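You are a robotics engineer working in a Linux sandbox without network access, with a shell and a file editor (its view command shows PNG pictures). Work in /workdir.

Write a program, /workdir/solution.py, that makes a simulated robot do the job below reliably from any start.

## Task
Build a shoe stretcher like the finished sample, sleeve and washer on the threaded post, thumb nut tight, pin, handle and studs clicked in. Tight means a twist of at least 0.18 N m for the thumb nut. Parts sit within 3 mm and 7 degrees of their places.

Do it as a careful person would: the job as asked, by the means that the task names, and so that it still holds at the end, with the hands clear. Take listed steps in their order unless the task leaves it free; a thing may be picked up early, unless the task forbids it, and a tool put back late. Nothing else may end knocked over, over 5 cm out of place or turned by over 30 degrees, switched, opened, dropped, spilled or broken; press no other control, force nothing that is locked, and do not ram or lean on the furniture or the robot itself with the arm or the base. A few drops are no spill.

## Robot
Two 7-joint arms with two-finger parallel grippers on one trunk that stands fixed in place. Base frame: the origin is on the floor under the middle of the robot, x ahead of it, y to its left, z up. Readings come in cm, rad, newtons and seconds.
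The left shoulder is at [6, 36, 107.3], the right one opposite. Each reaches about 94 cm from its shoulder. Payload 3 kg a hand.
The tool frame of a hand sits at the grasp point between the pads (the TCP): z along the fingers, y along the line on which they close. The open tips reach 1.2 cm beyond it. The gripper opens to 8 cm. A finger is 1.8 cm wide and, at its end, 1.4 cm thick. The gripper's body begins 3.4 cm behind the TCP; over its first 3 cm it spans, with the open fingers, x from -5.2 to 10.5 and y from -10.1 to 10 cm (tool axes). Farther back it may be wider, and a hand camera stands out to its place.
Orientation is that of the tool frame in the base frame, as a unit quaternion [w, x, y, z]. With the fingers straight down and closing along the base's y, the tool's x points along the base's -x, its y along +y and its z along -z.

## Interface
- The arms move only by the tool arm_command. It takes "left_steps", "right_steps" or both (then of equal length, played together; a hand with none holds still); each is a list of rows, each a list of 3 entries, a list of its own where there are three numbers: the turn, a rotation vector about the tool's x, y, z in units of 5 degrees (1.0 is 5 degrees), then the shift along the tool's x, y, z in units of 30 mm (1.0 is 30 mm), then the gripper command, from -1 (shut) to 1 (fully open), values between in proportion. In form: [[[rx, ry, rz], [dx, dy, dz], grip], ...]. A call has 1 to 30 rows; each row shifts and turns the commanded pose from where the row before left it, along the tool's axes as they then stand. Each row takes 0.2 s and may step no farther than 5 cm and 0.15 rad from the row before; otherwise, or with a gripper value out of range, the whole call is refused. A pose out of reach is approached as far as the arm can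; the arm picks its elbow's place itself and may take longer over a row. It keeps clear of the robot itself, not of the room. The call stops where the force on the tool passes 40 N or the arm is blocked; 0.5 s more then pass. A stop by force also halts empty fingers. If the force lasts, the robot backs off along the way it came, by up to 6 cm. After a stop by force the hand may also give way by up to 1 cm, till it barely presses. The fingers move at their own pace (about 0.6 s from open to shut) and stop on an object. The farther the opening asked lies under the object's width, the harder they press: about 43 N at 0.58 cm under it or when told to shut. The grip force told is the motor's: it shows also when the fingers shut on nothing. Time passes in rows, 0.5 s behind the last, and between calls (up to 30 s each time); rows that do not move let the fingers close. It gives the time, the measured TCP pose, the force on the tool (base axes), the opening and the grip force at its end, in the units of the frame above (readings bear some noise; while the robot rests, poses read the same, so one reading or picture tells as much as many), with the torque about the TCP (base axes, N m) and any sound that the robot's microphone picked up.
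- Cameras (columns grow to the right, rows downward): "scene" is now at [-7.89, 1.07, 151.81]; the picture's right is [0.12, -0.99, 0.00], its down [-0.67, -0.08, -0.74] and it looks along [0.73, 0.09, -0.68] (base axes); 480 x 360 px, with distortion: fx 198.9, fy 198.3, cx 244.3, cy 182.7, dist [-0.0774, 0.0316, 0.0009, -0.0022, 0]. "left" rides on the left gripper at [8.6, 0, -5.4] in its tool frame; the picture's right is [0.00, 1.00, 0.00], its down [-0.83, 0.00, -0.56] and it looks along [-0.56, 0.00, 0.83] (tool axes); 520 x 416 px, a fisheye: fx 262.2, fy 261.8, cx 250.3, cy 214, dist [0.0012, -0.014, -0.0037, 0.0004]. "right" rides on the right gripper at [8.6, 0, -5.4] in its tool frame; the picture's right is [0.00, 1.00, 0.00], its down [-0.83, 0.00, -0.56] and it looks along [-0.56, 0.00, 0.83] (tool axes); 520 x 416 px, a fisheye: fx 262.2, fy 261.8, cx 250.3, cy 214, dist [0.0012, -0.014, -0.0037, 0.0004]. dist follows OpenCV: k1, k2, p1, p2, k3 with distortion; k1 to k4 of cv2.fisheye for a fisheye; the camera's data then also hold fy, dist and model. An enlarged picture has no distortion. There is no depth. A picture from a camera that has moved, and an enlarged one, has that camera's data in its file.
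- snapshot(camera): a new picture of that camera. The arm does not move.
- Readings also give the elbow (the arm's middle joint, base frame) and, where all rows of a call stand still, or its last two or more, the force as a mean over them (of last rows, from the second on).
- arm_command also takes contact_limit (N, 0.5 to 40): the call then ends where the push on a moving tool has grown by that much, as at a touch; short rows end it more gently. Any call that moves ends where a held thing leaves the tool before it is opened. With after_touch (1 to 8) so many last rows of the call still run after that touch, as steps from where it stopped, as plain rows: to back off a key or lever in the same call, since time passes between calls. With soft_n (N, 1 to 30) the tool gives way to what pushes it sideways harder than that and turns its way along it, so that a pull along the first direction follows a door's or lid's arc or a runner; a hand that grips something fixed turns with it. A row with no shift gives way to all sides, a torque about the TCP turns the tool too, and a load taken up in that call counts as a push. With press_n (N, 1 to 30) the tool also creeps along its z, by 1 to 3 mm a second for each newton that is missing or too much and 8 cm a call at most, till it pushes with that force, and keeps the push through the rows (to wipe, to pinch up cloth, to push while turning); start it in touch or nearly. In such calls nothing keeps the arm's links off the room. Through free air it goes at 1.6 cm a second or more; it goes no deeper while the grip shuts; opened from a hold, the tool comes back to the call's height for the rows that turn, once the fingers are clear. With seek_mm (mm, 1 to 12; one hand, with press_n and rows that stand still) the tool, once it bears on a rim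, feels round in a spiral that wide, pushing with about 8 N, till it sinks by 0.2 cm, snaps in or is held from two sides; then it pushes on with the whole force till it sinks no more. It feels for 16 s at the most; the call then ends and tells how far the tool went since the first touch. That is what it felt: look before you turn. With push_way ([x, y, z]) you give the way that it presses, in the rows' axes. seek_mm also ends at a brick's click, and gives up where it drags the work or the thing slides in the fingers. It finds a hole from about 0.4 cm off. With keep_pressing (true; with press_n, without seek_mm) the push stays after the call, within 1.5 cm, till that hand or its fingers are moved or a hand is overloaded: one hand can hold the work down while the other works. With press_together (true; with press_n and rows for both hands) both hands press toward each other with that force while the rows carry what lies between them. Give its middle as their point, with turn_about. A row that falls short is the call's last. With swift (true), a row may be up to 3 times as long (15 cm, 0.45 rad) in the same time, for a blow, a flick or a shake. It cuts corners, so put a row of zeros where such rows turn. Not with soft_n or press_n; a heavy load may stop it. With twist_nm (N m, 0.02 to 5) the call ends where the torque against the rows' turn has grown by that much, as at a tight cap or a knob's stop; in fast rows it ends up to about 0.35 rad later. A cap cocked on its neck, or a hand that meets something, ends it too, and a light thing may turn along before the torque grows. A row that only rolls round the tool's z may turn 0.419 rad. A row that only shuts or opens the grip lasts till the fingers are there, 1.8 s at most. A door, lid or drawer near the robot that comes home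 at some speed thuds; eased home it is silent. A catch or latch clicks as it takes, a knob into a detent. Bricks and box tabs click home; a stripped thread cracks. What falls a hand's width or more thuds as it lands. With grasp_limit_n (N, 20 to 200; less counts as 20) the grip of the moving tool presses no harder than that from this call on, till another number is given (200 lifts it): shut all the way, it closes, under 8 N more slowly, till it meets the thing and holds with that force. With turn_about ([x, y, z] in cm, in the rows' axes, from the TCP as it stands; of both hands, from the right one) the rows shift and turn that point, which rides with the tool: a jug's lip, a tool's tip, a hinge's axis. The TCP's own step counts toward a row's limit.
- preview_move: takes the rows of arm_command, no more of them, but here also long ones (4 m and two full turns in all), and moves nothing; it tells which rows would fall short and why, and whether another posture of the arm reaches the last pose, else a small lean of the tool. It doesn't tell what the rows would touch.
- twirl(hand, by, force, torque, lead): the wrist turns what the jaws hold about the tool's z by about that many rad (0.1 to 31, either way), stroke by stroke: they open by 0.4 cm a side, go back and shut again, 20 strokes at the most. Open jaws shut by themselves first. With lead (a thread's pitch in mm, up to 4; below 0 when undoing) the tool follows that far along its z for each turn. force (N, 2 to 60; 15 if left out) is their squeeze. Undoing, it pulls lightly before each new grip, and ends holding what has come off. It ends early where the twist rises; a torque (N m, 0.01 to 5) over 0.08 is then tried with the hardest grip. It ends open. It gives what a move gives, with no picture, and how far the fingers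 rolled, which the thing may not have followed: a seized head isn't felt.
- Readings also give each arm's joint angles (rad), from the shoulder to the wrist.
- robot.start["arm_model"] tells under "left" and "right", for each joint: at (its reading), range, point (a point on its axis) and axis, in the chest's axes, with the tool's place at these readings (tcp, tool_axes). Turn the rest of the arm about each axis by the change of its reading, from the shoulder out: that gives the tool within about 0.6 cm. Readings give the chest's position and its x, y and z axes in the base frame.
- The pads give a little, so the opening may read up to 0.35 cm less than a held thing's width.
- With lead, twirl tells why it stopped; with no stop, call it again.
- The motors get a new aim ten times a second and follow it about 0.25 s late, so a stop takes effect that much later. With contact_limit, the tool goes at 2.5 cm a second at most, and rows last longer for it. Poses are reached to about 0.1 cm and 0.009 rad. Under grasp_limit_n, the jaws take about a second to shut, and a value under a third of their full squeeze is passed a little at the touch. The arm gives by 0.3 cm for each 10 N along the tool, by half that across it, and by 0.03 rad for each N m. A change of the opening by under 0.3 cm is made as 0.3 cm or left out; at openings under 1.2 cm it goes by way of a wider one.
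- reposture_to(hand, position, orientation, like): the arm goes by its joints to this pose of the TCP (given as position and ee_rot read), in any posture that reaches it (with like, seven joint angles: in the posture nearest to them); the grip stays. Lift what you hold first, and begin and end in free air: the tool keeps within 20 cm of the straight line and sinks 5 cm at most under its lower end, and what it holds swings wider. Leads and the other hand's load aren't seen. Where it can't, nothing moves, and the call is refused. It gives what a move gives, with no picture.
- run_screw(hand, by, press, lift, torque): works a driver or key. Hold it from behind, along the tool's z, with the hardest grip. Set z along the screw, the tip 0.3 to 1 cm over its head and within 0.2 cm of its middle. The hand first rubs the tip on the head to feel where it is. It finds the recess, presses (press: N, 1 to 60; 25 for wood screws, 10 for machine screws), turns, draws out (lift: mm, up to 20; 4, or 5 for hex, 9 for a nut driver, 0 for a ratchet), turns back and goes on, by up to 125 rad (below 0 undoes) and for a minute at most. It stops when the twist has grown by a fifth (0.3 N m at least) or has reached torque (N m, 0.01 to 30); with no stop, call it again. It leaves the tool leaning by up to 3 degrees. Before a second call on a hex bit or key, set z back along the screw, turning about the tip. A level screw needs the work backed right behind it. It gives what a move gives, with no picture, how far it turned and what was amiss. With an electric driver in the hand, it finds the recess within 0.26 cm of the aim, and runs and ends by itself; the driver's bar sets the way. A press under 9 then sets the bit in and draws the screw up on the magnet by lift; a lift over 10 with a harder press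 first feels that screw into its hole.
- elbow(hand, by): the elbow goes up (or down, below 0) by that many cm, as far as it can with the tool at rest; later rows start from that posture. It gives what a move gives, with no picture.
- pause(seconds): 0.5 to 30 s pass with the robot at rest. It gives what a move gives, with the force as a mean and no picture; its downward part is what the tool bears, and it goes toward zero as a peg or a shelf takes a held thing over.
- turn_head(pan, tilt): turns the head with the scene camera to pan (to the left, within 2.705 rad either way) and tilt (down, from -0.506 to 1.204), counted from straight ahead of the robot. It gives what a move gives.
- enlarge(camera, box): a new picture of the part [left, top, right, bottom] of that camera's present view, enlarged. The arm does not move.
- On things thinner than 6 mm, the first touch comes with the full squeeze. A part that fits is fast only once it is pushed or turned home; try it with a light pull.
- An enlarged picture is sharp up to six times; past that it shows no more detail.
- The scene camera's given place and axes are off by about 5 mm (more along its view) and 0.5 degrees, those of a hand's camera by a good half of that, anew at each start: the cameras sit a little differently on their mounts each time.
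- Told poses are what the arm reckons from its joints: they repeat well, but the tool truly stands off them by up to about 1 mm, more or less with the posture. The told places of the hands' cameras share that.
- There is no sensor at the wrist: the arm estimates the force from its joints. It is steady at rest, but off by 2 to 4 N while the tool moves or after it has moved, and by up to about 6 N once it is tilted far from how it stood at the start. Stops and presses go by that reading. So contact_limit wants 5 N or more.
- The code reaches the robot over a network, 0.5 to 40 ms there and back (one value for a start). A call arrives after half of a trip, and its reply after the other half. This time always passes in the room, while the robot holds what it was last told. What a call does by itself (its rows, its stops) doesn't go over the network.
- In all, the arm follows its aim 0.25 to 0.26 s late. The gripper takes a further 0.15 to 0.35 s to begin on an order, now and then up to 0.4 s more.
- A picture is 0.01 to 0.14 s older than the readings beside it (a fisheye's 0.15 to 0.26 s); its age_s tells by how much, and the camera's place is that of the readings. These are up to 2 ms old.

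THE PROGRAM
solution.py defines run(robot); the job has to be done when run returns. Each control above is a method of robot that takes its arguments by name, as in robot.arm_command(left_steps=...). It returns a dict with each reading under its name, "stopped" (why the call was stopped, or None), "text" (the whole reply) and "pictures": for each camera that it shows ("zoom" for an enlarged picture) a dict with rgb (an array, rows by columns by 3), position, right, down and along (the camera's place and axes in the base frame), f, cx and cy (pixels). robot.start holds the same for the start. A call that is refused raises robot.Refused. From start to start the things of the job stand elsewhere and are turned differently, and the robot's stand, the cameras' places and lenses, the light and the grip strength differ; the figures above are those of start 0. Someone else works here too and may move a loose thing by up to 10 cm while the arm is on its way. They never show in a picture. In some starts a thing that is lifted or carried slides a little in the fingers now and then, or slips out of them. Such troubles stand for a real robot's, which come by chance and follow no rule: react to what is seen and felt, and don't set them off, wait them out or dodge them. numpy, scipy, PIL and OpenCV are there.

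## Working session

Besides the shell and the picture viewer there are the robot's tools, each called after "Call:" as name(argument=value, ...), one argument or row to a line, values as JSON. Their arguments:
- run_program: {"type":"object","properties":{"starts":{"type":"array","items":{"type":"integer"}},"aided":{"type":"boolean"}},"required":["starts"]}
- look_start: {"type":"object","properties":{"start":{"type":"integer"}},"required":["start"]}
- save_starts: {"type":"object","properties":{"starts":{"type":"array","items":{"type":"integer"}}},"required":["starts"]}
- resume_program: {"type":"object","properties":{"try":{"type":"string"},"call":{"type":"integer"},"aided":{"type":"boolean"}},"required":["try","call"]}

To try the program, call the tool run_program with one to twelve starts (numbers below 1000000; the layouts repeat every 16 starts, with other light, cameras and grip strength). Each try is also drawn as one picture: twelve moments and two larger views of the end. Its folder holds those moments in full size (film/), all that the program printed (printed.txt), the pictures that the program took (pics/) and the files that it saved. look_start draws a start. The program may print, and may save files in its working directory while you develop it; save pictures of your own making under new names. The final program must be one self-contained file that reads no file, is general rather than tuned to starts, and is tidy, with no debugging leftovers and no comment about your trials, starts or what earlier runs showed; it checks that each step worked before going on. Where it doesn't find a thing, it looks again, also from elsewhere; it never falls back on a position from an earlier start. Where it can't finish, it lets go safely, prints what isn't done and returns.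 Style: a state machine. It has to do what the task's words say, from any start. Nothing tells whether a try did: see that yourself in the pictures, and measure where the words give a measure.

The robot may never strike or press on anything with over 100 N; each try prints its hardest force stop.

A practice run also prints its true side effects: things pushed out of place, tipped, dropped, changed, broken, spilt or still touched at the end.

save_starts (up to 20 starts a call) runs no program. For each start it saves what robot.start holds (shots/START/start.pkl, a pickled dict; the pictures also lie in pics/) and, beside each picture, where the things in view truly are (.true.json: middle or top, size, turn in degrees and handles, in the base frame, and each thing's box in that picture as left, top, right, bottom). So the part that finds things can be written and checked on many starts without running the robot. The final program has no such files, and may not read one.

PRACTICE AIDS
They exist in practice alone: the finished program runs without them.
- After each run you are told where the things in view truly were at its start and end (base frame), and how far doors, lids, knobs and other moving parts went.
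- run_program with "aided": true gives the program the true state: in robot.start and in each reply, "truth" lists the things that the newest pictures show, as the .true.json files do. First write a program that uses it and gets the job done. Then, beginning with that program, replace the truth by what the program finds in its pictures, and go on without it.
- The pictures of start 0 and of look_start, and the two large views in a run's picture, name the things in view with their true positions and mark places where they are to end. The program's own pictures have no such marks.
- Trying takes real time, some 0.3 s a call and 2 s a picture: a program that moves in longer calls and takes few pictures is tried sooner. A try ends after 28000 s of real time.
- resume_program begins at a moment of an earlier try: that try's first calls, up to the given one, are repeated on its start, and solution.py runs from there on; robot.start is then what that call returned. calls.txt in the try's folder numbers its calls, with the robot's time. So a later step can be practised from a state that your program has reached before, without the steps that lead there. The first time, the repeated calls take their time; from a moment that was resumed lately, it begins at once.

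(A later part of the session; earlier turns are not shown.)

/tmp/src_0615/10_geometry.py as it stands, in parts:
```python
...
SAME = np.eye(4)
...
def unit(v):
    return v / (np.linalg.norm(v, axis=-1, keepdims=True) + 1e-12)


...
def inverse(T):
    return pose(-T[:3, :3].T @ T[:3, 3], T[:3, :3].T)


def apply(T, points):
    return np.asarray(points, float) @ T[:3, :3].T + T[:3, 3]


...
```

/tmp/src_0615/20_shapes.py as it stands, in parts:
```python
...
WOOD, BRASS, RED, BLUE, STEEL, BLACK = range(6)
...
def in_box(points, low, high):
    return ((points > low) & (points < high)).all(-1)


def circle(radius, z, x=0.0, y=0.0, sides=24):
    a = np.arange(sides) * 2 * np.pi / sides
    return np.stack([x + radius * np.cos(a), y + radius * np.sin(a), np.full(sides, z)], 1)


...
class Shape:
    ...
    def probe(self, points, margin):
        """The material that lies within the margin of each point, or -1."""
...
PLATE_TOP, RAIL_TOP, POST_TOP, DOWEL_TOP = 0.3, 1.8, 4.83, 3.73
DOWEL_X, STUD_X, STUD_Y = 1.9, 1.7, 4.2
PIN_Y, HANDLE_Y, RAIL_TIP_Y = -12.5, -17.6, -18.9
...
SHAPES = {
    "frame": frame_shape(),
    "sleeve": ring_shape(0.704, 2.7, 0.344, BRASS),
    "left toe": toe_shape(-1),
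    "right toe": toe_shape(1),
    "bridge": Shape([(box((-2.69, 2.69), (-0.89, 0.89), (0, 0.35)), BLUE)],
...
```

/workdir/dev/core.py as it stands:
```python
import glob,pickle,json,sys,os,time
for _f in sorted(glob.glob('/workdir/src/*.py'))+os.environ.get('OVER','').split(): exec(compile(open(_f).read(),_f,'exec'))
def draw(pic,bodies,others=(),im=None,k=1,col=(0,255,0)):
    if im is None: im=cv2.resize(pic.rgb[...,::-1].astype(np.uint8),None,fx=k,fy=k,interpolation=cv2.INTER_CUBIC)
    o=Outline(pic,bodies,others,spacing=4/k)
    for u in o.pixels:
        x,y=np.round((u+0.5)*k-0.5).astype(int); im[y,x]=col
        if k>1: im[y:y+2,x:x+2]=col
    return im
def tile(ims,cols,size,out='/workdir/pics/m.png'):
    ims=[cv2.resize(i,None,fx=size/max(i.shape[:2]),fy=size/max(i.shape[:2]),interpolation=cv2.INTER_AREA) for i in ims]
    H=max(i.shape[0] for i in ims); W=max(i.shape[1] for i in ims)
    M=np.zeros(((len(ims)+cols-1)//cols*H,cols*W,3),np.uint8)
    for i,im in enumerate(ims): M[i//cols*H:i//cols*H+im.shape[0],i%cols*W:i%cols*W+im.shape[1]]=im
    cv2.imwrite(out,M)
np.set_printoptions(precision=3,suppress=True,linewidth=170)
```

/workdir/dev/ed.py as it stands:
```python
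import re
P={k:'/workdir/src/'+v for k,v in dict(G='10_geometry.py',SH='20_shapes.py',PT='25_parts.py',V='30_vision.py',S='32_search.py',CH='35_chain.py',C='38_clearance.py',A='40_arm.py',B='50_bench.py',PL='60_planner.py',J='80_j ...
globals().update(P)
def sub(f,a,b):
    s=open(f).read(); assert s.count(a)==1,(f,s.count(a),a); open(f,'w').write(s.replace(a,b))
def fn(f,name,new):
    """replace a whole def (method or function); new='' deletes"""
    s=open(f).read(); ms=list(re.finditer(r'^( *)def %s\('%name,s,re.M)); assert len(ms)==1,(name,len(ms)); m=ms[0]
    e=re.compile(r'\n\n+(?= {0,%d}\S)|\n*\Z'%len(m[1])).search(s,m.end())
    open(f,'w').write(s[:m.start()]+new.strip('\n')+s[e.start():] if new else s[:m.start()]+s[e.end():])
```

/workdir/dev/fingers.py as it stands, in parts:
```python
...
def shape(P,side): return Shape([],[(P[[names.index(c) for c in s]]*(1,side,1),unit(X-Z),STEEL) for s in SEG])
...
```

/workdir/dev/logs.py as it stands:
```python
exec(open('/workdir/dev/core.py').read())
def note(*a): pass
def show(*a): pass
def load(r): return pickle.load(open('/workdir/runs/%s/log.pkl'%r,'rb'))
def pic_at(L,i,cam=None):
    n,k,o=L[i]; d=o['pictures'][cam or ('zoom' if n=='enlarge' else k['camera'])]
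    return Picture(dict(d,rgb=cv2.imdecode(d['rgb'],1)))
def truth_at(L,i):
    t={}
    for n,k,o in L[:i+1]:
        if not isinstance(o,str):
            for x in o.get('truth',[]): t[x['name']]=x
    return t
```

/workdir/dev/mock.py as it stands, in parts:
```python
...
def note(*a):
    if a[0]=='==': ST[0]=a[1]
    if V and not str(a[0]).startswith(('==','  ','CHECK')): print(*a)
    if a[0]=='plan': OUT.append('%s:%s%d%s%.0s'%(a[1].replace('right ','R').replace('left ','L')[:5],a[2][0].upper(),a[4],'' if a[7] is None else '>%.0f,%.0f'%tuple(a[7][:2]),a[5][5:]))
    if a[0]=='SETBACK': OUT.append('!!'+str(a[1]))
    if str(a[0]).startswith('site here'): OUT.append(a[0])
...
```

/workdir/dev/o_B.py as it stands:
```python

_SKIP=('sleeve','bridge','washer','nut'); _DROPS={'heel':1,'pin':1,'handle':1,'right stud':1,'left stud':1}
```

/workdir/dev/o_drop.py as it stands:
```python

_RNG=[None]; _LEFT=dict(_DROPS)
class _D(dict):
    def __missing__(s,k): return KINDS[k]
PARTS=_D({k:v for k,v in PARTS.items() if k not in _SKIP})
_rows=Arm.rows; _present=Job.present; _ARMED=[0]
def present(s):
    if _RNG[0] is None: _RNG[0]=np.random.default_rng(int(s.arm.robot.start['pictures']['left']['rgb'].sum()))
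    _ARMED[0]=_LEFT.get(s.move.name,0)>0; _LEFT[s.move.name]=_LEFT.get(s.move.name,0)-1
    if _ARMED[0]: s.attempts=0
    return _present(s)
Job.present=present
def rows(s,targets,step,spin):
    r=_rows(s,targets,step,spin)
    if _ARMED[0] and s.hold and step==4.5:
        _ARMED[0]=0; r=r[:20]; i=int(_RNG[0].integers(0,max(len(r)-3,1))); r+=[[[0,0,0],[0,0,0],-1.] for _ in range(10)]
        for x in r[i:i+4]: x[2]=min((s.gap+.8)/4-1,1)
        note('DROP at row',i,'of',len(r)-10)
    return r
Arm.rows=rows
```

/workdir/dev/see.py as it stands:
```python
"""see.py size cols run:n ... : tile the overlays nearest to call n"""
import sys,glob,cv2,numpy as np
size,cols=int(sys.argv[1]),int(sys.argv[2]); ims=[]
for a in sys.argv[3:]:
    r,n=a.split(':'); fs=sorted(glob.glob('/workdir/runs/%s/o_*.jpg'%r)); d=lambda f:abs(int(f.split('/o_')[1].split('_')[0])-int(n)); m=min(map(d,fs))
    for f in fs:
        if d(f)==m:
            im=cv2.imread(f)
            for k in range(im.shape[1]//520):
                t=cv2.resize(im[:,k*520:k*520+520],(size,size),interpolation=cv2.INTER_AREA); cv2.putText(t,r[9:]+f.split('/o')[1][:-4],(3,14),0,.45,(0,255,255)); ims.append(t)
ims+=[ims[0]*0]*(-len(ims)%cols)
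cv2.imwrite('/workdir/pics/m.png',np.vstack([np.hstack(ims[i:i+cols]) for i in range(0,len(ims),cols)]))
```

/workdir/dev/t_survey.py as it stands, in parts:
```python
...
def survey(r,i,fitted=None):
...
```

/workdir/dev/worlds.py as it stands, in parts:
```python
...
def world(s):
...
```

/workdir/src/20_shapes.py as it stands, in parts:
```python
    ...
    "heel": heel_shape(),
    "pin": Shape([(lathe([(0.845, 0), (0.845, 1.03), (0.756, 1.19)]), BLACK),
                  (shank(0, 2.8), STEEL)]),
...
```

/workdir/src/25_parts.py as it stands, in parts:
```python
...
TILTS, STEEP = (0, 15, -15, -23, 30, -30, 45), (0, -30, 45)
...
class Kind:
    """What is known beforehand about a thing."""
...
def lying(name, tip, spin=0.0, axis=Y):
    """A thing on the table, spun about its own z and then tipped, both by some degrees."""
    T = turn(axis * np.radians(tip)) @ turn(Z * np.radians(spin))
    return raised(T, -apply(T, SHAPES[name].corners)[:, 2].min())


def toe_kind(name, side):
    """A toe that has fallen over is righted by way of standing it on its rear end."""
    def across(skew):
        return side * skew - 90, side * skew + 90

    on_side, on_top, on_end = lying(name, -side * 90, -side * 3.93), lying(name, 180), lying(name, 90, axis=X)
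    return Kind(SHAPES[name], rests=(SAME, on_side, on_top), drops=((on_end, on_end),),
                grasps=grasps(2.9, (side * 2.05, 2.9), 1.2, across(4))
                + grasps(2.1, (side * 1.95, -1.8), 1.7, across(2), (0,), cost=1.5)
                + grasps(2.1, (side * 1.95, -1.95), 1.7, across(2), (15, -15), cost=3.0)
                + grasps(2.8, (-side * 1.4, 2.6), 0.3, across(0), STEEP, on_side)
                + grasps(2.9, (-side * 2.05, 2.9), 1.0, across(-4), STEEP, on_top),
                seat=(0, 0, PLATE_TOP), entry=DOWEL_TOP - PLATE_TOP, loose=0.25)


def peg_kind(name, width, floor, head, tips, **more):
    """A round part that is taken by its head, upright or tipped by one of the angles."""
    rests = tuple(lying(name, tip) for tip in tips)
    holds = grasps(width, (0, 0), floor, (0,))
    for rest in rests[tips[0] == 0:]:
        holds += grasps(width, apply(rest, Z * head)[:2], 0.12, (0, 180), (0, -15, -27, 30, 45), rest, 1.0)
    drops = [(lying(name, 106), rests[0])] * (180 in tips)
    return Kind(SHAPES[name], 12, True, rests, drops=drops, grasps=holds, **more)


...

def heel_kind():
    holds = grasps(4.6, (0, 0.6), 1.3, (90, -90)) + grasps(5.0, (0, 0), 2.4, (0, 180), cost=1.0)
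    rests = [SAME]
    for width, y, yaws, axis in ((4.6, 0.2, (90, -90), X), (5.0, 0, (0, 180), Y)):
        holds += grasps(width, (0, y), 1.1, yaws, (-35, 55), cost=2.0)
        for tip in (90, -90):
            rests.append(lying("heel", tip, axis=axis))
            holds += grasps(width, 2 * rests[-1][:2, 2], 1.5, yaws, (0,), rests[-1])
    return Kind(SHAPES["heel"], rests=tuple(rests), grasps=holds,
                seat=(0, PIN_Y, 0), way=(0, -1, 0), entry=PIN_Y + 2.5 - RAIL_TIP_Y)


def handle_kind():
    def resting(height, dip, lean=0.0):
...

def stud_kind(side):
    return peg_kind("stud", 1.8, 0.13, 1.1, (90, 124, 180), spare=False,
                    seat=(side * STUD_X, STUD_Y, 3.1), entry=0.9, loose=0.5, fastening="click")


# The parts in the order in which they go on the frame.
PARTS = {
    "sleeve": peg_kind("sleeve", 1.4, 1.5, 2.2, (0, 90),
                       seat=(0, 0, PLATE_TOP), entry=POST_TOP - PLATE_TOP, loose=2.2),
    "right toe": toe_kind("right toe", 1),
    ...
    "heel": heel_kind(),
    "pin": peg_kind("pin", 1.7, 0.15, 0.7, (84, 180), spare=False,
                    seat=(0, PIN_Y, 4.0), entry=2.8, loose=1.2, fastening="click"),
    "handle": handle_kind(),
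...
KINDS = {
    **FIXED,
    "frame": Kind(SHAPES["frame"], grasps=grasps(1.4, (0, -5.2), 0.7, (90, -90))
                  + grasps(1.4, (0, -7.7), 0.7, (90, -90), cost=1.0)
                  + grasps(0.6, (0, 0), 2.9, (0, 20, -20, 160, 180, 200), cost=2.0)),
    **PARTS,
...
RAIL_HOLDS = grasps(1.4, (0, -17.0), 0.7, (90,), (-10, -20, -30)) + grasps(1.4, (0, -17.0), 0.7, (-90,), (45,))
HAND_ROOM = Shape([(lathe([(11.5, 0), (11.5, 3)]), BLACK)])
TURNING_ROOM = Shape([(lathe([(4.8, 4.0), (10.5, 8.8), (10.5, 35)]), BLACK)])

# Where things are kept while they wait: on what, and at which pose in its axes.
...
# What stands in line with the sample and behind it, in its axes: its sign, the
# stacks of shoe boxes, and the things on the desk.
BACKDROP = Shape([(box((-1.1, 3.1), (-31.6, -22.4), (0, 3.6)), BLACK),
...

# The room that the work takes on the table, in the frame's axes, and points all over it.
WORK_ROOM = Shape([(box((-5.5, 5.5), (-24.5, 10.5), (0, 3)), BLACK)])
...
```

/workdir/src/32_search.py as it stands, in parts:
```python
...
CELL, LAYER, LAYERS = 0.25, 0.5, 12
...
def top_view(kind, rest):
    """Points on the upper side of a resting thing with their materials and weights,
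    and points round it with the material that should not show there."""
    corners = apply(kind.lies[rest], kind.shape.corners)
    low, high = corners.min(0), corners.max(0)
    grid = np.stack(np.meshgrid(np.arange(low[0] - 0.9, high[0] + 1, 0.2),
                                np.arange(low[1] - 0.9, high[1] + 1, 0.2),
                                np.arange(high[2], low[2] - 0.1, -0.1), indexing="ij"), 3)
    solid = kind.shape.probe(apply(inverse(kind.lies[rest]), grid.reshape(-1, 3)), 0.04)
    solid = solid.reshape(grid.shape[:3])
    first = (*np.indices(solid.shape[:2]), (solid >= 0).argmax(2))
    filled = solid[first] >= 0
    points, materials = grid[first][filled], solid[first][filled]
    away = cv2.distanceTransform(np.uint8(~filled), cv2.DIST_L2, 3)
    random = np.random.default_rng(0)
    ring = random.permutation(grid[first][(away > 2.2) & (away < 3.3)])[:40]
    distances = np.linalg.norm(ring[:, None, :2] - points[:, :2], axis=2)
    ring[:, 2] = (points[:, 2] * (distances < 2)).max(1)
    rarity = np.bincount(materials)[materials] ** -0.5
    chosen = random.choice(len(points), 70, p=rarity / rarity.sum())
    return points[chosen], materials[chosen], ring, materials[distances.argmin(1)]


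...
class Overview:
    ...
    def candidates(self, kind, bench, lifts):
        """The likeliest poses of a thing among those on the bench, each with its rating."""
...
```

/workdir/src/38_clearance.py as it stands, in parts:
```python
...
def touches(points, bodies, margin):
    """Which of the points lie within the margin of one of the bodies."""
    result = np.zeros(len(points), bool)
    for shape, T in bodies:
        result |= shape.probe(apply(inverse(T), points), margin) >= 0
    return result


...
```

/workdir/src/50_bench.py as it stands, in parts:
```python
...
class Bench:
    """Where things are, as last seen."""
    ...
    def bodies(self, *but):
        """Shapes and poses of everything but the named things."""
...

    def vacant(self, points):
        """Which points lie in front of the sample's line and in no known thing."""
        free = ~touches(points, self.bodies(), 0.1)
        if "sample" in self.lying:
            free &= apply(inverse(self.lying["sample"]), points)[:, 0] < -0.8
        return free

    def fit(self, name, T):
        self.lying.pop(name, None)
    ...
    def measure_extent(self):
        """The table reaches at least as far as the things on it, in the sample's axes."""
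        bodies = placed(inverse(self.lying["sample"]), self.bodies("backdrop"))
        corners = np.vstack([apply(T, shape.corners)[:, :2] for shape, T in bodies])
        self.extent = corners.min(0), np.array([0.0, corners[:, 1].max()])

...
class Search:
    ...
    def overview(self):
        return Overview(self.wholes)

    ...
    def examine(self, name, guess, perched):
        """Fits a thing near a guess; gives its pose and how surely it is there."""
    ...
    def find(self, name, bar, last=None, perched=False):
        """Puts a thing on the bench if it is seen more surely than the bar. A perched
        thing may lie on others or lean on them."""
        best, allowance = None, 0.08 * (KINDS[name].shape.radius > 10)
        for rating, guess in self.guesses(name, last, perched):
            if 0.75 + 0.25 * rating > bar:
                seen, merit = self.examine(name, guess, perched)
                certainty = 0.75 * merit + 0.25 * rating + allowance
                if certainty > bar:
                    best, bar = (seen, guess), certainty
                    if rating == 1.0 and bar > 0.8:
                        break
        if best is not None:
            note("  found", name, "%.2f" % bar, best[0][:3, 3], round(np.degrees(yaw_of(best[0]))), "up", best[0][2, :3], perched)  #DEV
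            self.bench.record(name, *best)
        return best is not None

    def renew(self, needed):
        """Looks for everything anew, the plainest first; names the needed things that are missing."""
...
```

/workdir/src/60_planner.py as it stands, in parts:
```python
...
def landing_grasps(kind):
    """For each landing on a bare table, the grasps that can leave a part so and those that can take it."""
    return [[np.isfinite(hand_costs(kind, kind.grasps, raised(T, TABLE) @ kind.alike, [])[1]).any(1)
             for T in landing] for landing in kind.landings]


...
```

View /workdir/pics/m1.png

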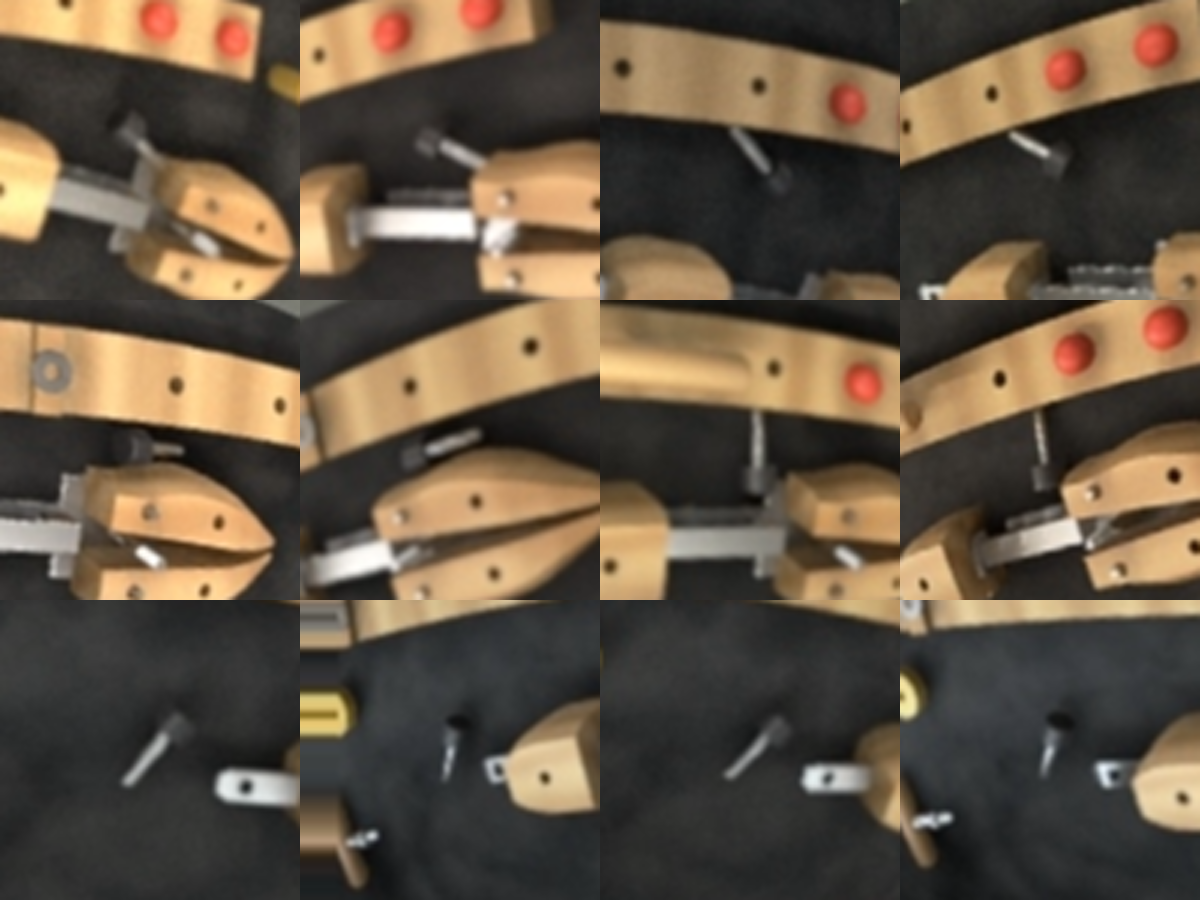

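View /workdir/pics/m.png

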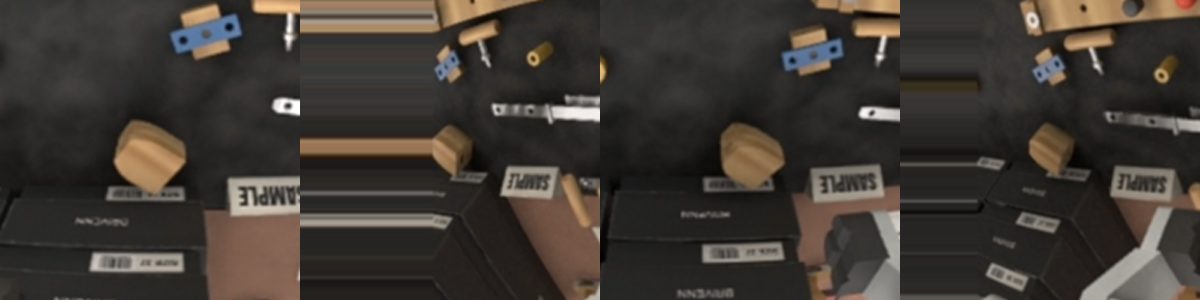

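```bash
cd /workdir && ls runs/027_start14 | grep -E "o_(19|20)"; ls runs/027_start5 | grep -E "o_(20|21)"; python3 dev/see.py 500 3 027_start14:197 027_start14:204 027_start5:206 027_start5:211;  python3 - <<'EOF'
exec(open('/workdir/dev/logs.py').read())
for r,i in(('027_start1',1),('027_start1',233),('027_start14',242)):
    print([t for t in truth_at(load(r),i).values() if 'lock pin' in t['name']])
EOF
```

```text
o_191_frame.jpg
o_191_see_heel.jpg
o_197_see_pin.jpg
o_205_hand.jpg
o_200_frame.jpg
o_200_see_heel.jpg
o_206_see_pin.jpg
o_210_hand.jpg
[{'name': 'lock pin', 'centre': [62.2, -10.2, 78.0], 'size': [1.7, 1.7, 4.0], 'yaw': -88.0, 'tilt': 0, 'foot_top_z': [76.0, 80.0]}]
[{'name': 'lock pin', 'centre': [68.3, -3.9, 76.9], 'size': [1.7, 1.7, 4.0], 'yaw': 148.0, 'tilt': 92, 'foot_top_z': [75.9, 77.8]}]
[{'name': 'lock pin', 'centre': [55.7, 13.6, 76.7], 'size': [1.7, 1.7, 4.0], 'yaw': 149.0, 'tilt': 78, 'foot_top_z': [75.2, 78.1]}]
```

View /workdir/pics/m.png

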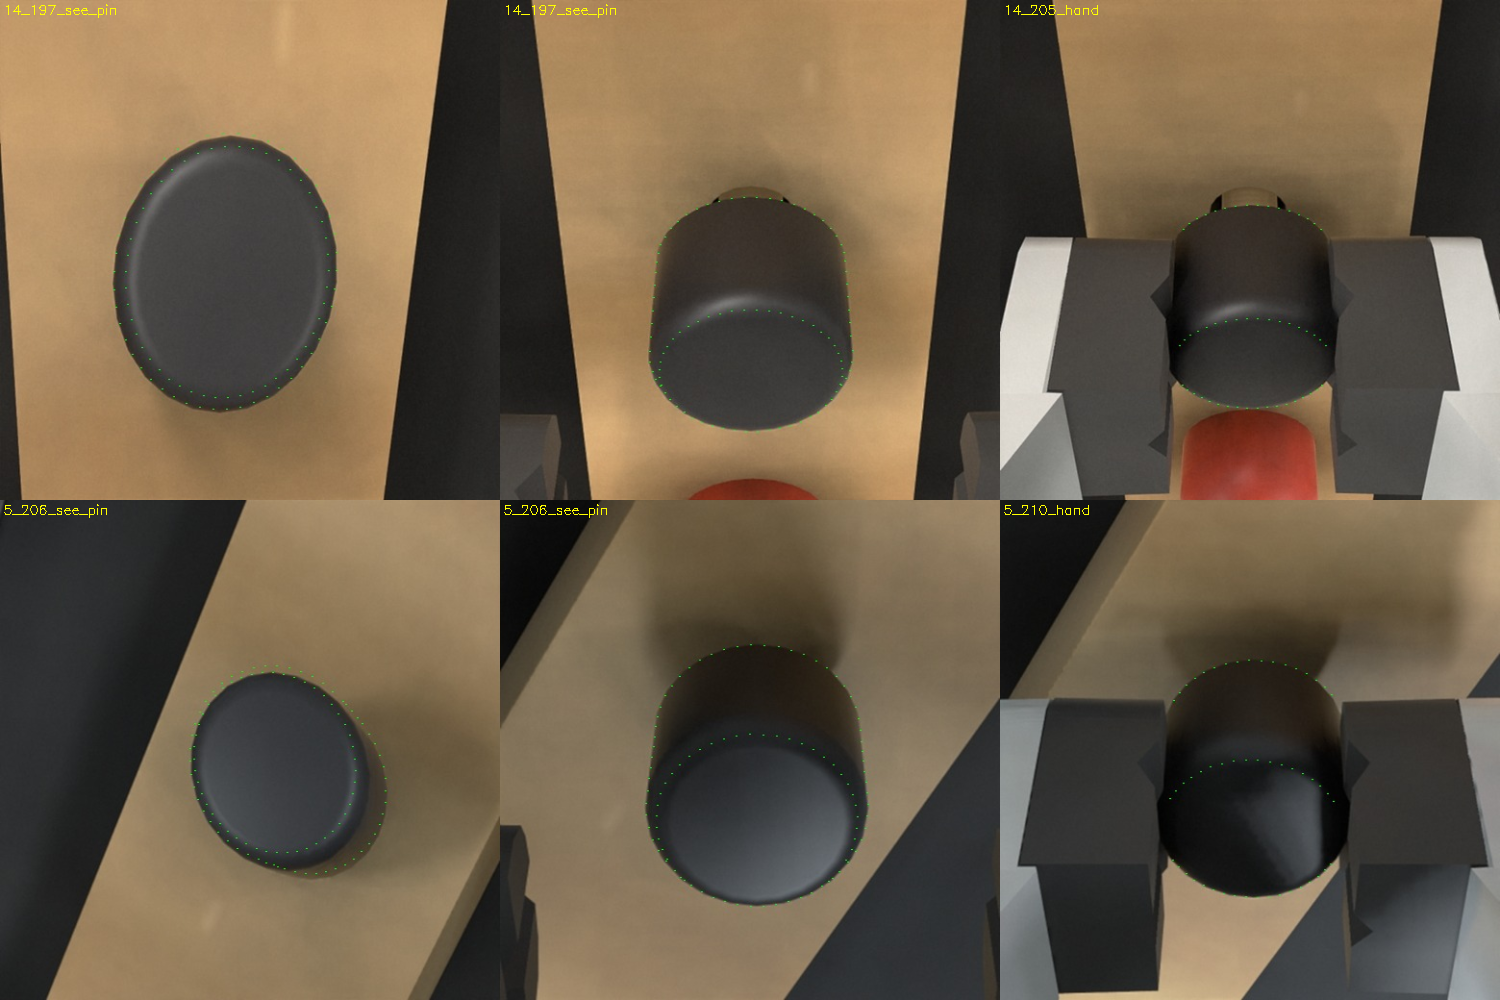

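```bash
cd /workdir && python3 - <<'EOF'
exec(open('dev/ed.py').read())
sub(SH,'(0.845, 1.03), (0.756, 1.19)]','(0.845, 1.03), (0.805, 1.14), (0.7, 1.2)]')
sub(S,'''    return points[chosen], materials[chosen], ring, materials[distances.argmin(1)]''','''    telling = materials != BLACK
    return points[chosen], materials[chosen], ring, materials[telling][distances[:, telling].argmin(1)]''')
EOF
cat > dev/t_cand.py <<'EOF'
"""t_cand.py name run:call ...: the colour candidates against the truth"""
import sys; B=sys.argv[1:]; sys.argv=['x']
exec(open('/workdir/dev/t_survey.py').read())
name=B[0]
for a in B[1:]:
    r,i=a.split(':'); s,L=survey(r,int(i)); s.ORDER=[n for n in s.ORDER if n!=name]; s.renew([])
    ts=[t for t in truth_at(L,int(i)).values() if (name.split()[-1] if 'stud' in name else name) in t['name']]; o=[]
    for rt,T in s.overview.candidates(KINDS[name],s.bench,(0,)):
        P,m=s.examine(name,T,False); d=min(np.linalg.norm(apply(P,KINDS[name].shape.middle)-t['centre']) for t in ts)
        o.append('%.2f/%.2f%s'%(rt,m,'*%.1f,%.0f'%(d,np.degrees(np.arccos(P[2,2]))) if d<2 else ''))
    print(a,ts[0]['tilt'],' '.join(o).replace('0.','.'))
EOF
export OVER="dev/o_B.py dev/o_drop.py"; python3 dev/t_cand.py pin 027_start1:233 027_start13:245 027_start14:242 027_start2:213 027_start5:258 027_start5:305
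```

```text
027_start1:233 92 1.00/.16 1.00/.22 1.00/.00 1.00/.29 1.00/.26 .92/.27 .92/.32 .91/.41 .86/.28 .85/.29
027_start13:245 92 1.00/.23 1.00/.18 1.00/.21 1.00/.29 1.00/.00 .91/.38 .91/.34 .90/.34 .90/.26 .88/.34
027_start14:242 78 1.00/.21 1.00/.24 1.00/.22 1.00/.00 1.00/.00 .92/.29 .90/.27 .87/.36 .86/.36 .85/.24
027_start2:213 78 1.00/.00 1.00/.21 1.00/.00 1.00/.00 1.00/.00 .92/.29 .91/.28 .88/.35 .86/.17 .86/.15
027_start5:258 92 1.00/.23 1.00/.20 1.00/.00 1.00/.00 1.00/.24 .98/.43*1.2,83 .94/.51*.2,88 .92/.30 .92/.37 .88/.42*1.2,83
027_start5:305 92 1.00/.32 1.00/.22 1.00/.18 1.00/.26 1.00/.22 .96/.32 .96/.31*1.0,83 .92/.39 .89/.57*.1,91 .88/.36
```

```bash
cd /workdir && cat > /tmp/t.py <<'EOF'
import sys; B=sys.argv[1:]; sys.argv=['x']
exec(open('/workdir/dev/t_survey.py').read())
name=B[0]; ims=[]
for a in B[1:]:
    r,i=a.split(':'); s,L=survey(r,int(i)); s.ORDER=[n for n in s.ORDER if n!=name]; s.renew([])
    t=[t for t in truth_at(L,int(i)).values() if name in t['name']][0]; O=s.overview; c=O.candidates(KINDS[name],s.bench,(0,))
    im=cv2.resize(np.dstack([O.layers[2,...,STEEL]*255]*3).astype(np.uint8),None,fx=2,fy=2,interpolation=0); px=lambda p:tuple(((p[:2]-O.origin)/CELL*2).round().astype(int)[::-1].tolist())
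    for rt,T in c: cv2.circle(im,px(T[:3,3]),12,(0,0,255))
    cv2.circle(im,px(np.array(t['centre'])),22,(0,255,0)); ims.append(im[:400,100:900])
tile(ims,2,800)
EOF
export OVER="dev/o_B.py dev/o_drop.py"; python3 /tmp/t.py pin 027_start1:233 027_start13:245 027_start14:242 027_start2:213
```

```text
(no output)
```

View /workdir/pics/m.png

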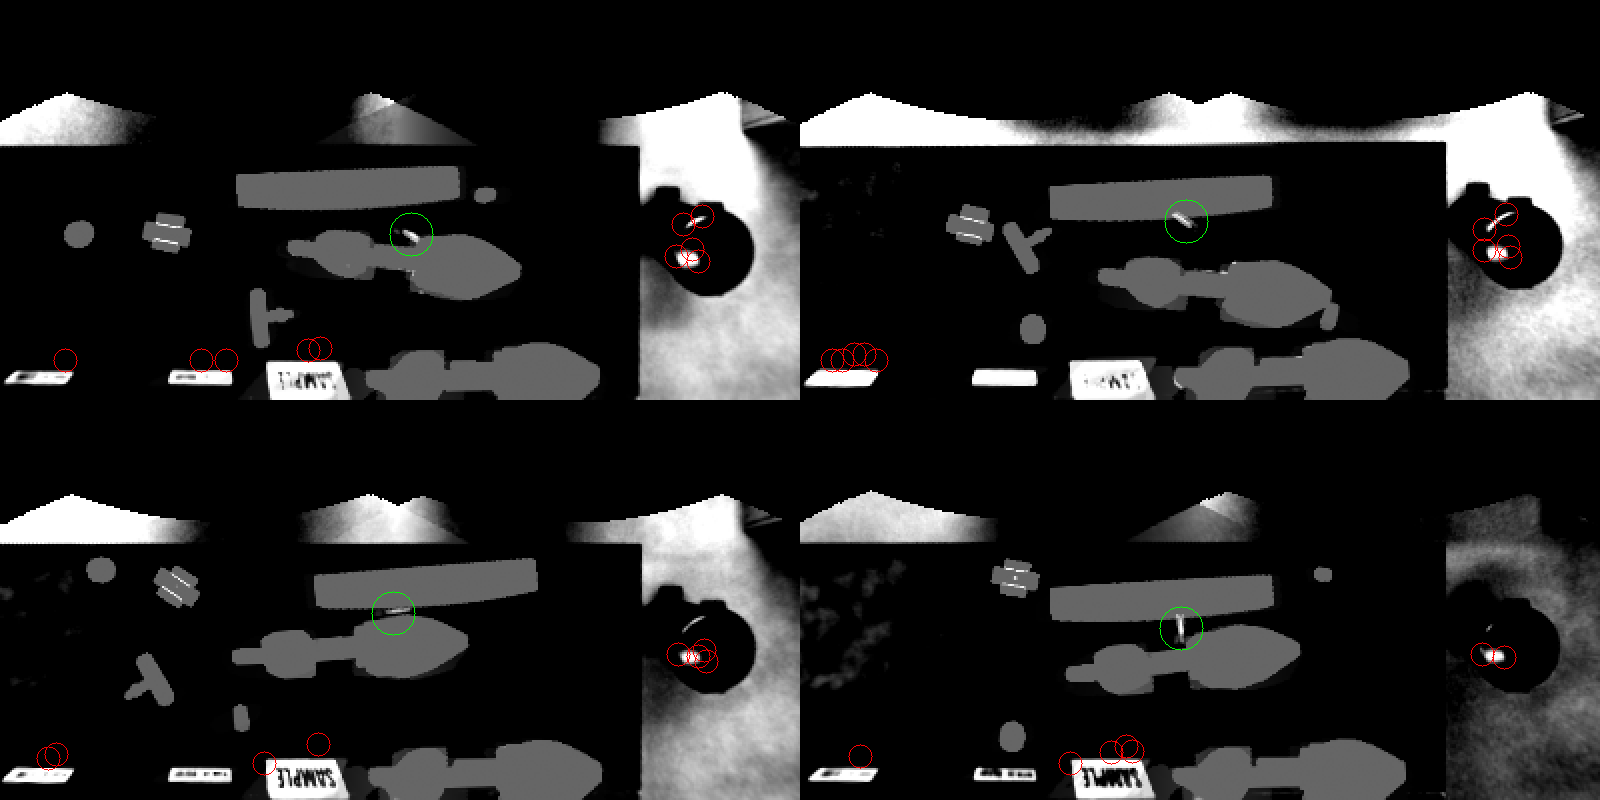

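```bash
cd /workdir && cat > dev/rests.py <<'EOF'
exec(open('/workdir/dev/core.py').read())
r=np.random.default_rng(0); dens={WOOD:.7,BRASS:8.4,RED:1.2,BLUE:7.8,STEEL:7.8,BLACK:2.5}
for n in('sleeve','right toe','bridge','nut','heel','pin','handle','stud'):
    sh=SHAPES[n]; p=r.uniform(sh.low,sh.high,(200000,3)); m=sh.probe(p,0); w=np.array([dens.get(k,0) for k in m]); c=(p*w[:,None]).sum(0)/w.sum(); V=np.vstack([s[0] for s in sh.solids])-c
    u=unit(r.normal(size=(1500,3))); h=lambda u:(-(u@V.T)).max(-1)
    for s in np.geomspace(.12,.003,160):
        v=unit(u[:,None]+s*unit(r.normal(size=(len(u),8,3)))); v[:,0]=u; u=v[np.arange(len(u)),h(v).argmin(1)]
    if n in('sleeve','nut','pin','stud'): u=np.stack([-np.hypot(u[:,0],u[:,1]),0*u[:,0],u[:,2]],1)
    out=[]
    while len(u):
        k=((u@u.T)>.985).sum(1).argmax(); near=u@u[k]>.985; a=unit(np.median(u[near],0)); out.append('%s h%.2f %d%%'%(a.round(2),h(a),near.sum()/15)); u=u[~near]
    print(n,c.round(2),'; '.join(out[:11]))
EOF
python3 dev/rests.py; grep -h -B12 "SETBACK the part left" runs/02[0-5]*/notes.txt | grep -c SETBACK; for r in $(ls runs | grep -E '^02[0-5]'); do python3 dev/brief.py $r 2>/dev/null | grep -E "left the fingers" | cut -c1-50 | sed "s/^/$r /"; done
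```

```text
sleeve [ 0.   -0.    1.35] [-1.  0. -0.] h0.70 89%; [-0.  0. -1.] h1.35 5%; [-0.  0.  1.] h1.35 5%
right toe [1.77 3.14 1.3 ] [ 1.    0.07 -0.  ] h1.17 26%; [-0.  0.  1.] h1.30 23%; [-0. -0. -1.] h1.50 19%; [-0.98 -0.06 -0.18] h1.67 18%; [-0.85 -0.05 -0.53] h1.69 9%; [-0.  1.  0.] h4.94 2%; [0.35 0.02 0.94] h1.63 0%; [0.71 0.05 0.7 ] h1.75 0%; [0.83 0.06 0.56] h1.70 0%
bridge [ 0.   -0.    0.17] [-0.  0.  1.] h0.17 43%; [ 0. -0. -1.] h0.18 41%; [-0. -1. -0.] h0.89 6%; [ 0.  1. -0.] h0.89 5%; [ 0.   -0.41 -0.91] h0.53 0%; [-0.   -0.2   0.98] h0.35 0%; [ 0.    0.18 -0.98] h0.33 0%; [ 0.    0.42 -0.91] h0.53 0%; [-0.    0.69 -0.73] h0.74 0%; [ 1.  0. -0.] h2.69 0%; [ 0.    0.89 -0.46] h0.87 0%
nut [ 0.   -0.    0.86] [-0.  0.  1.] h0.86 37%; [-0.  0. -1.] h0.54 31%; [-1.  0.  0.] h1.40 31%
heel [0.01 0.14 1.94] [-0.  0.  1.] h1.94 21%; [ 1.    0.   -0.08] h2.30 20%; [-1.    0.   -0.08] h2.29 20%; [-0. -0. -1.] h2.06 15%; [-0. -1. -0.] h2.36 14%; [ 0.  1. -0.] h2.64 7%
pin [ 0.    0.   -0.31] [-0.98  0.    0.21] h0.76 94%; [-0.  0. -1.] h1.51 5%; [-0.  0.  1.] h2.49 0%
handle [-0.    0.   -1.32] [-0.    1.    0.05] h0.74 49%; [-0.   -1.    0.05] h0.73 49%; [0.32 0.88 0.35] h1.22 0%; [-0.2  -0.95  0.24] h1.03 0%; [-0.    0.91 -0.42] h1.36 0%; [ 0.21 -0.95  0.25] h1.04 0%; [-0.34  0.86  0.37] h1.26 0%; [ 0.   -0.48 -0.88] h1.96 0%; [-0.    0.52 -0.86] h1.94 0%; [-0.12  0.98  0.17] h0.93 0%; [ 0.51 -0.72  0.47] h1.52 0%
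stud [0.   0.   0.45] [-1.  0. -0.] h0.90 36%; [-0.78  0.    0.62] h0.98 27%; [-0.83  0.   -0.55] h0.89 20%; [-0.  0. -1.] h0.74 15%; [-0.  0.  1.] h1.35 0%
8
020_start7 84 49s sleeve L0:0.0 s.60 h.00 !!the part left the
021_start1 158 172s bridge R0:0.2 s.74 FORCE@166 h.95 !!the p
021_start7 255 275s nut L0:0.6 s.00 h.00 !!the part left the 
022_start14 45 25s sleeve R4:1.7 s.87 h.92 !!the part left the
022_start7 232 232s nut R1:1.7 s.86 h.99 !!the part left the 
024_start6 55 26s left toe L4:0>65,-16 s.97 h.96 !!the part l
025_start17 49 25s sleeve L0:0 s.99 h.00 !!the part left the f
025_start31 209 235s nut R1:0 s.97 h.99 !!the part left the fi
```

```bash
cd /workdir && python3 - <<'EOF'
exec(open('dev/ed.py').read())
fn(B,'vacant','''
    def vacant(self, points):
        """Which points lie over the table in front of the sample, and in no known thing."""
        free = ~touches(points, self.bodies(), 0.1)
        if "sample" in self.lying:
            free &= in_box(apply(inverse(self.lying["sample"]), points)[:, :2], *TABLE_FRONT)
        return free
''')
sub(PT,'''# The room that the work takes''','''TABLE_FRONT = (-30.0, -110.0), (-0.8, 17.0)

# The room that the work takes''')
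s=open(PT).read().replace('BLACK)])\n\nTABLE_FRONT','BLACK)])\nTABLE_FRONT').replace('''stacks of shoe boxes, and the things on the desk.''','''stacks of shoe boxes, and the things on the desk. Then the corners of the table before it.'''); open(PT,'w').write(s)
fn(PT,'toe_kind','''
def toe_kind(name, side):
    """A toe that has fallen over is righted by way of standing it on its rear end."""
    def across(skew):
        return side * skew - 90, side * skew + 90

    on_inside, on_top, on_end = lying(name, -side * 90, -side * 3.93), lying(name, 180), lying(name, 90, axis=X)
    on_flank, on_shoulder = (lying(name, side * tip, -side * 3.5) for tip in (100, 122))
    return Kind(SHAPES[name], rests=(SAME, on_inside, on_top, on_flank, on_shoulder), drops=((on_end, on_end),),
                grasps=grasps(2.9, (side * 2.05, 2.9), 1.2, across(4))
                + grasps(2.1, (side * 1.95, -1.8), 1.7, across(2), (0,), cost=1.5)
                + grasps(2.1, (side * 1.95, -1.95), 1.7, across(2), (15, -15), cost=3.0)
                + grasps(2.8, (-side * 1.4, 2.6), 0.3, across(0), STEEP, on_inside)
                + grasps(2.8, (side * 1.4, 2.6), 0.9, across(0), STEEP, lying(name, side * 90, -side * 3.5))
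                + grasps(2.9, (-side * 2.05, 2.9), 1.0, across(-4), STEEP, on_top),
                seat=(0, 0, PLATE_TOP), entry=DOWEL_TOP - PLATE_TOP, loose=0.25)
''')
fn(PT,'peg_kind','''
def peg_kind(name, width, floor, head, tips, others, **more):
    """A round part that is taken by its head, upright or tipped by one of the angles."""
    rests = tuple(lying(name, tip) for tip in tips)
    holds = grasps(width, (0, 0), floor, (0,))
    for rest in rests[tips[0] == 0:]:
        holds += grasps(width, apply(rest, Z * head)[:2], 0.12, (0, 180), (0, -15, -27, 30, 45), rest, 1.0)
    return Kind(SHAPES[name], 12, True, rests, grasps=holds + others, **more)


def by_the_ends(name):
    """Grasps on a round part that lies on its side, close along something."""
    shape = SHAPES[name]
    return sum((grasps(shape.high[2] - shape.low[2], (shape.middle[2], y), 0.12, (90, -90), (0,), lying(name, 90))
                for y in (-0.45, 0.45)), ())
''')
fn(PT,'heel_kind','''
def heel_kind():
    holds = grasps(4.6, (0, 0.6), 1.3, (90, -90)) + grasps(5.0, (0, 0), 2.4, (0, 180), cost=1.0)
    rests = [SAME, lying("heel", 180)]
    for width, y, yaws, axis in ((4.6, 0.2, (90, -90), X), (5.0, 0, (0, 180), Y)):
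        holds += grasps(width, (0, y), 1.1, yaws, (-35, 55), cost=2.0)
        holds += grasps(width, (0, y), 1.1, yaws, (0, -35, 55), rests[1], 2.0)
        for tip in (90, -90):
            rests.append(lying("heel", tip, axis=axis))
            holds += grasps(width, 2 * rests[-1][:2, 2], 1.5, yaws, (0,), rests[-1])
    return Kind(SHAPES["heel"], rests=tuple(rests), grasps=holds,
                seat=(0, PIN_Y, 0), way=(0, -1, 0), entry=PIN_Y + 2.5 - RAIL_TIP_Y)
''')
fn(PT,'stud_kind','''
def stud_kind(side):
    return peg_kind("stud", 1.8, 0.13, 1.1, (90, 51, 124, 180), by_the_ends("stud"), spare=False,
                    drops=((lying("stud", 106), lying("stud", 90)),),
                    seat=(side * STUD_X, STUD_Y, 3.1), entry=0.9, loose=0.5, fastening="click")
''')
sub(PT,'2.2, (0, 90),\n','2.2, (0, 90), by_the_ends("sleeve"),\n')
sub(PT,'''0.7, (84, 180), spare=False,
                    seat''','''0.7, (78, 91), grasps(0.58, (-1.6, 0), 0.1, (0, 180), (0,), lying("pin", 84)),
                    spare=False, seat''')
sub(B,'''                certainty = 0.75 * merit + 0.25 * rating + allowance
''','''                certainty = 0.75 * merit + 0.25 * rating + allowance
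                if self.bench.extent and certainty < 0.8: note("    tried", name, "%.2f %.2f" % (rating, merit), seen[:3, 3], seen[2, :3], perched)  #DEV
''')
EOF
python3 -c "
exec(open('dev/core.py').read())
print([T[2,:3] for T in PARTS['right toe'].rests]); print([T[2,:3] for T in PARTS['left toe'].rests])
for n,k in PARTS.items(): print(n,[(a.sum(),b.sum()) for a,b in np.array(landing_grasps(k)).astype(object)])
exec(open('dev/worlds.py').read())
for s in range(16):
    B=Bench(); B.lying=world(s); B.measure_extent(); print(np.round(B.extent,1).ravel().tolist(),end=' ')
"; export OVER="dev/o_B.py dev/o_drop.py"; python3 dev/t_cand.py pin 027_start1:233 027_start13:245 027_start14:242 027_start2:213 027_start5:258 027_start5:305;  python3 dev/t_cand.py heel 027_start7:196
```

```text
[array([0., 0., 1.]), array([0.998, 0.069, 0.   ]), array([-0.,  0., -1.]), array([-0.983, -0.06 , -0.174]), array([-0.846, -0.052, -0.53 ])]
[array([0., 0., 1.]), array([-0.998,  0.069,  0.   ]), array([-0.,  0., -1.]), array([ 0.983, -0.06 , -0.174]), array([ 0.846, -0.052, -0.53 ])]
sleeve [(7, 7), (14, 14)]
right toe [(20, 20), (6, 6), (5, 5), (5, 5), (0, 0), (8, 8)]
left toe [(20, 20), (6, 6), (5, 5), (5, 5), (0, 0), (8, 8)]
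bridge [(2, 2)]
washer [(1, 1)]
nut [(7, 7), (3, 3), (9, 9), (6, 6), (8, 7), (6, 6)]
heel [(36, 36), (12, 12), (7, 7), (6, 6), (6, 6), (6, 6)]
pin [(18, 18), (17, 17)]
handle [(30, 30), (17, 30)]
right stud [(20, 20), (22, 22), (19, 19), (10, 10), (14, 20)]
left stud [(20, 20), (22, 22), (19, 19), (10, 10), (14, 20)]
[-26.5, -61.0, 0.0, 11.5] [-26.0, -58.2, 0.0, 13.1] [-26.7, -48.8, 0.0, 10.0] [-26.4, -57.6, 0.0, 10.0] [-27.0, -62.2, 0.0, 11.2] [-26.8, -60.2, 0.0, 10.0] [-26.3, -53.2, 0.0, 13.6] [-25.5, -55.6, 0.0, 11.2] [-24.6, -59.9, 0.0, 11.5] [-27.3, -55.7, 0.0, 13.0] [-25.9, -62.8, 0.0, 11.1] [-27.4, -58.0, 0.0, 10.0] [-25.7, -62.9, 0.0, 11.6] [-24.8, -58.7, 0.0, 13.2] [-27.0, -57.3, 0.0, 10.0] [-26.3, -59.6, 0.0, 13.1] 027_start1:233 92 .84/.21 .84/.22 .82/.22 .81/.27 .81/.32 .80/.33 .80/.25 .78/.00 .76/.58*.3,94 .76/.55*.4,92
027_start13:245 92 .85/.22 .85/.37 .85/.53*.3,88 .82/.27 .81/.29 .80/.25 .78/.33 .77/.54*.3,90 .77/.28 .76/.32
027_start14:242 78 .86/.22 .82/.17 .80/.19 .80/.21 .80/.11 .80/.11 .79/.22 .77/.19 .76/.21 .76/.00
027_start2:213 78 .84/.13 .83/.15 .82/.00 .82/.00 .82/.15 .82/.34 .82/.29 .80/.00 .80/.00 .80/.00
027_start5:258 92 .95/.43*1.2,80 .94/.51*.3,84 .93/.39*1.2,89 .92/.63*.1,87 .87/.44*1.2,81 .86/.52*.4,78 .86/.14 .85/.00 .85/.00 .84/.15
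027_start5:305 92 .97/.31 .96/.35 .94/.37 .92/.31*.4,92 .90/.44 .89/.32*1.0,81 .89/.21 .88/.00 .87/.00 .87/.00
027_start7:196 180 1.00/.39*.4,80 .99/.40*.6,1 .99/.31*.6,93 .99/.42*.5,98 .99/.22*1.0,90 .99/.97*.1,180 .99/.30*.9,101 .98/.28*.7,79 .98/.20*.7,90 .98/.33*1.0,79 .96/.36*.5,95 .96/.29*.5,98 .96/.29*1.0,91 .95/.27*1.0,102 .93/.24*.8,0 .92/.19*1.5,0 .91/.36*.4,178 .91/.21*.5,171
```

```bash
cd /workdir && sed -i 's/    for rt,T in c: cv2/    print([apply(inverse(s.bench.lying["sample"]),apply(T,-1.4*Z))[:2].round(1).tolist() for rt,T in c])\n    for rt,T in c: cv2/' /tmp/t.py; export OVER="dev/o_B.py dev/o_drop.py"; python3 /tmp/t.py pin 027_start1:233 027_start13:245 027_start14:242 027_start2:213 027_start5:305
```

```text
[[-29.6, -67.3], [-29.2, -68.3], [-29.9, -66.9], [-23.6, 15.7], [-24.1, 15.6], [-28.9, -68.7], [-29.5, -66.4], [-1.6, -30.0], [-17.5, -12.9], [-18.2, -13.8]]
[[-29.5, -68.6], [-29.6, -67.7], [-19.0, -17.8], [-22.2, 15.7], [-22.8, 15.7], [-23.1, 16.3], [-1.5, -30.9], [-19.1, -17.9], [-29.5, -68.5], [-22.4, 16.2]]
[[-29.1, -66.7], [-29.6, -65.4], [-1.6, -30.6], [-30.0, -65.7], [-1.8, -27.5], [-1.8, -25.7], [-29.6, -67.9], [-1.4, -30.9], [-29.2, -66.9], [-1.5, -23.9]]
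[[-1.7, -25.5], [-1.7, -27.2], [-1.0, -29.2], [-1.2, -23.7], [-29.4, -68.0], [-1.5, -30.3], [-29.3, -68.6], [-1.0, -28.1], [-1.5, -24.6], [-1.4, -23.9]]
[[-19.1, 16.4], [-19.1, 16.2], [-19.2, 16.1], [-14.8, -28.4], [-19.1, 16.1], [-14.5, -28.5], [-18.5, 15.8], [-1.6, -24.8], [-1.6, -27.7], [-1.4, -27.3]]
```

```bash
cd /workdir && sed -i 's/^TABLE_FRONT = .*/TABLE_FRONT = (-28.3, -110.0), (-2.4, 14.6)/' src/25_parts.py; export OVER="dev/o_B.py dev/o_drop.py"; python3 dev/t_cand.py pin 027_start1:233 027_start13:245 027_start14:242 027_start14:280 027_start14:315 027_start2:213 027_start5:258 027_start5:305
```

```text
027_start1:233 92 .79/.58*.4,75 .79/.41*1.5,84 .76/.58*.3,94 .76/.55*.4,92 .75/.60*.4,74 .74/.32*1.0,77 .71/.46 .68/.35*.4,91 .68/.27*1.0,95 .66/.28
027_start13:245 92 .85/.53*.3,88 .79/.39*1.1,88 .77/.54*.3,90 .72/.44*.2,76 .70/.25*.2,77 .69/.34 .68/.58*.3,91 .67/.46*.2,90 .63/.68*.2,91 .63/.25*.6,93
027_start14:242 78 .70/.33 .69/.28 .69/.20 .67/.26 .67/.37 .64/.39 .62/.31 .60/.23 .59/.23 .59/.00
027_start14:280 78 .70/.09 .69/.18 .69/.15 .69/.22 .68/.09 .66/.47 .64/.19 .61/.24 .58/.11 .56/.21*.5,88
027_start14:315 78 .72/.52 .68/.31 .66/.62*.2,76 .66/.52 .63/.55*.3,86 .61/.30 .60/.56*.3,76 .59/.43*1.1,90 .54/.45*1.9,83 .52/.23
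027_start2:213 78 .75/.31*1.0,78 .75/.61*.1,75 .73/.25 .72/.12 .72/.13 .71/.63*.1,77 .68/.10 .68/.17 .67/.18 .67/.25*1.1,97
027_start5:258 92 .95/.43*1.2,80 .94/.51*.3,84 .93/.39*1.2,89 .92/.63*.1,87 .87/.44*1.2,81 .86/.52*.4,78 .82/.26*1.3,79 .81/.60*.1,94 .78/.38*.1,91 .77/.34*1.2,88
027_start5:305 92 .92/.31*.4,92 .89/.32*1.0,81 .87/.54*.1,89 .86/.53*.1,91 .81/.26*1.3,80 .80/.54*.1,91 .80/.28*1.1,91 .80/.55*.1,90 .79/.28*1.5,83 .75/.29*1.0,92
```

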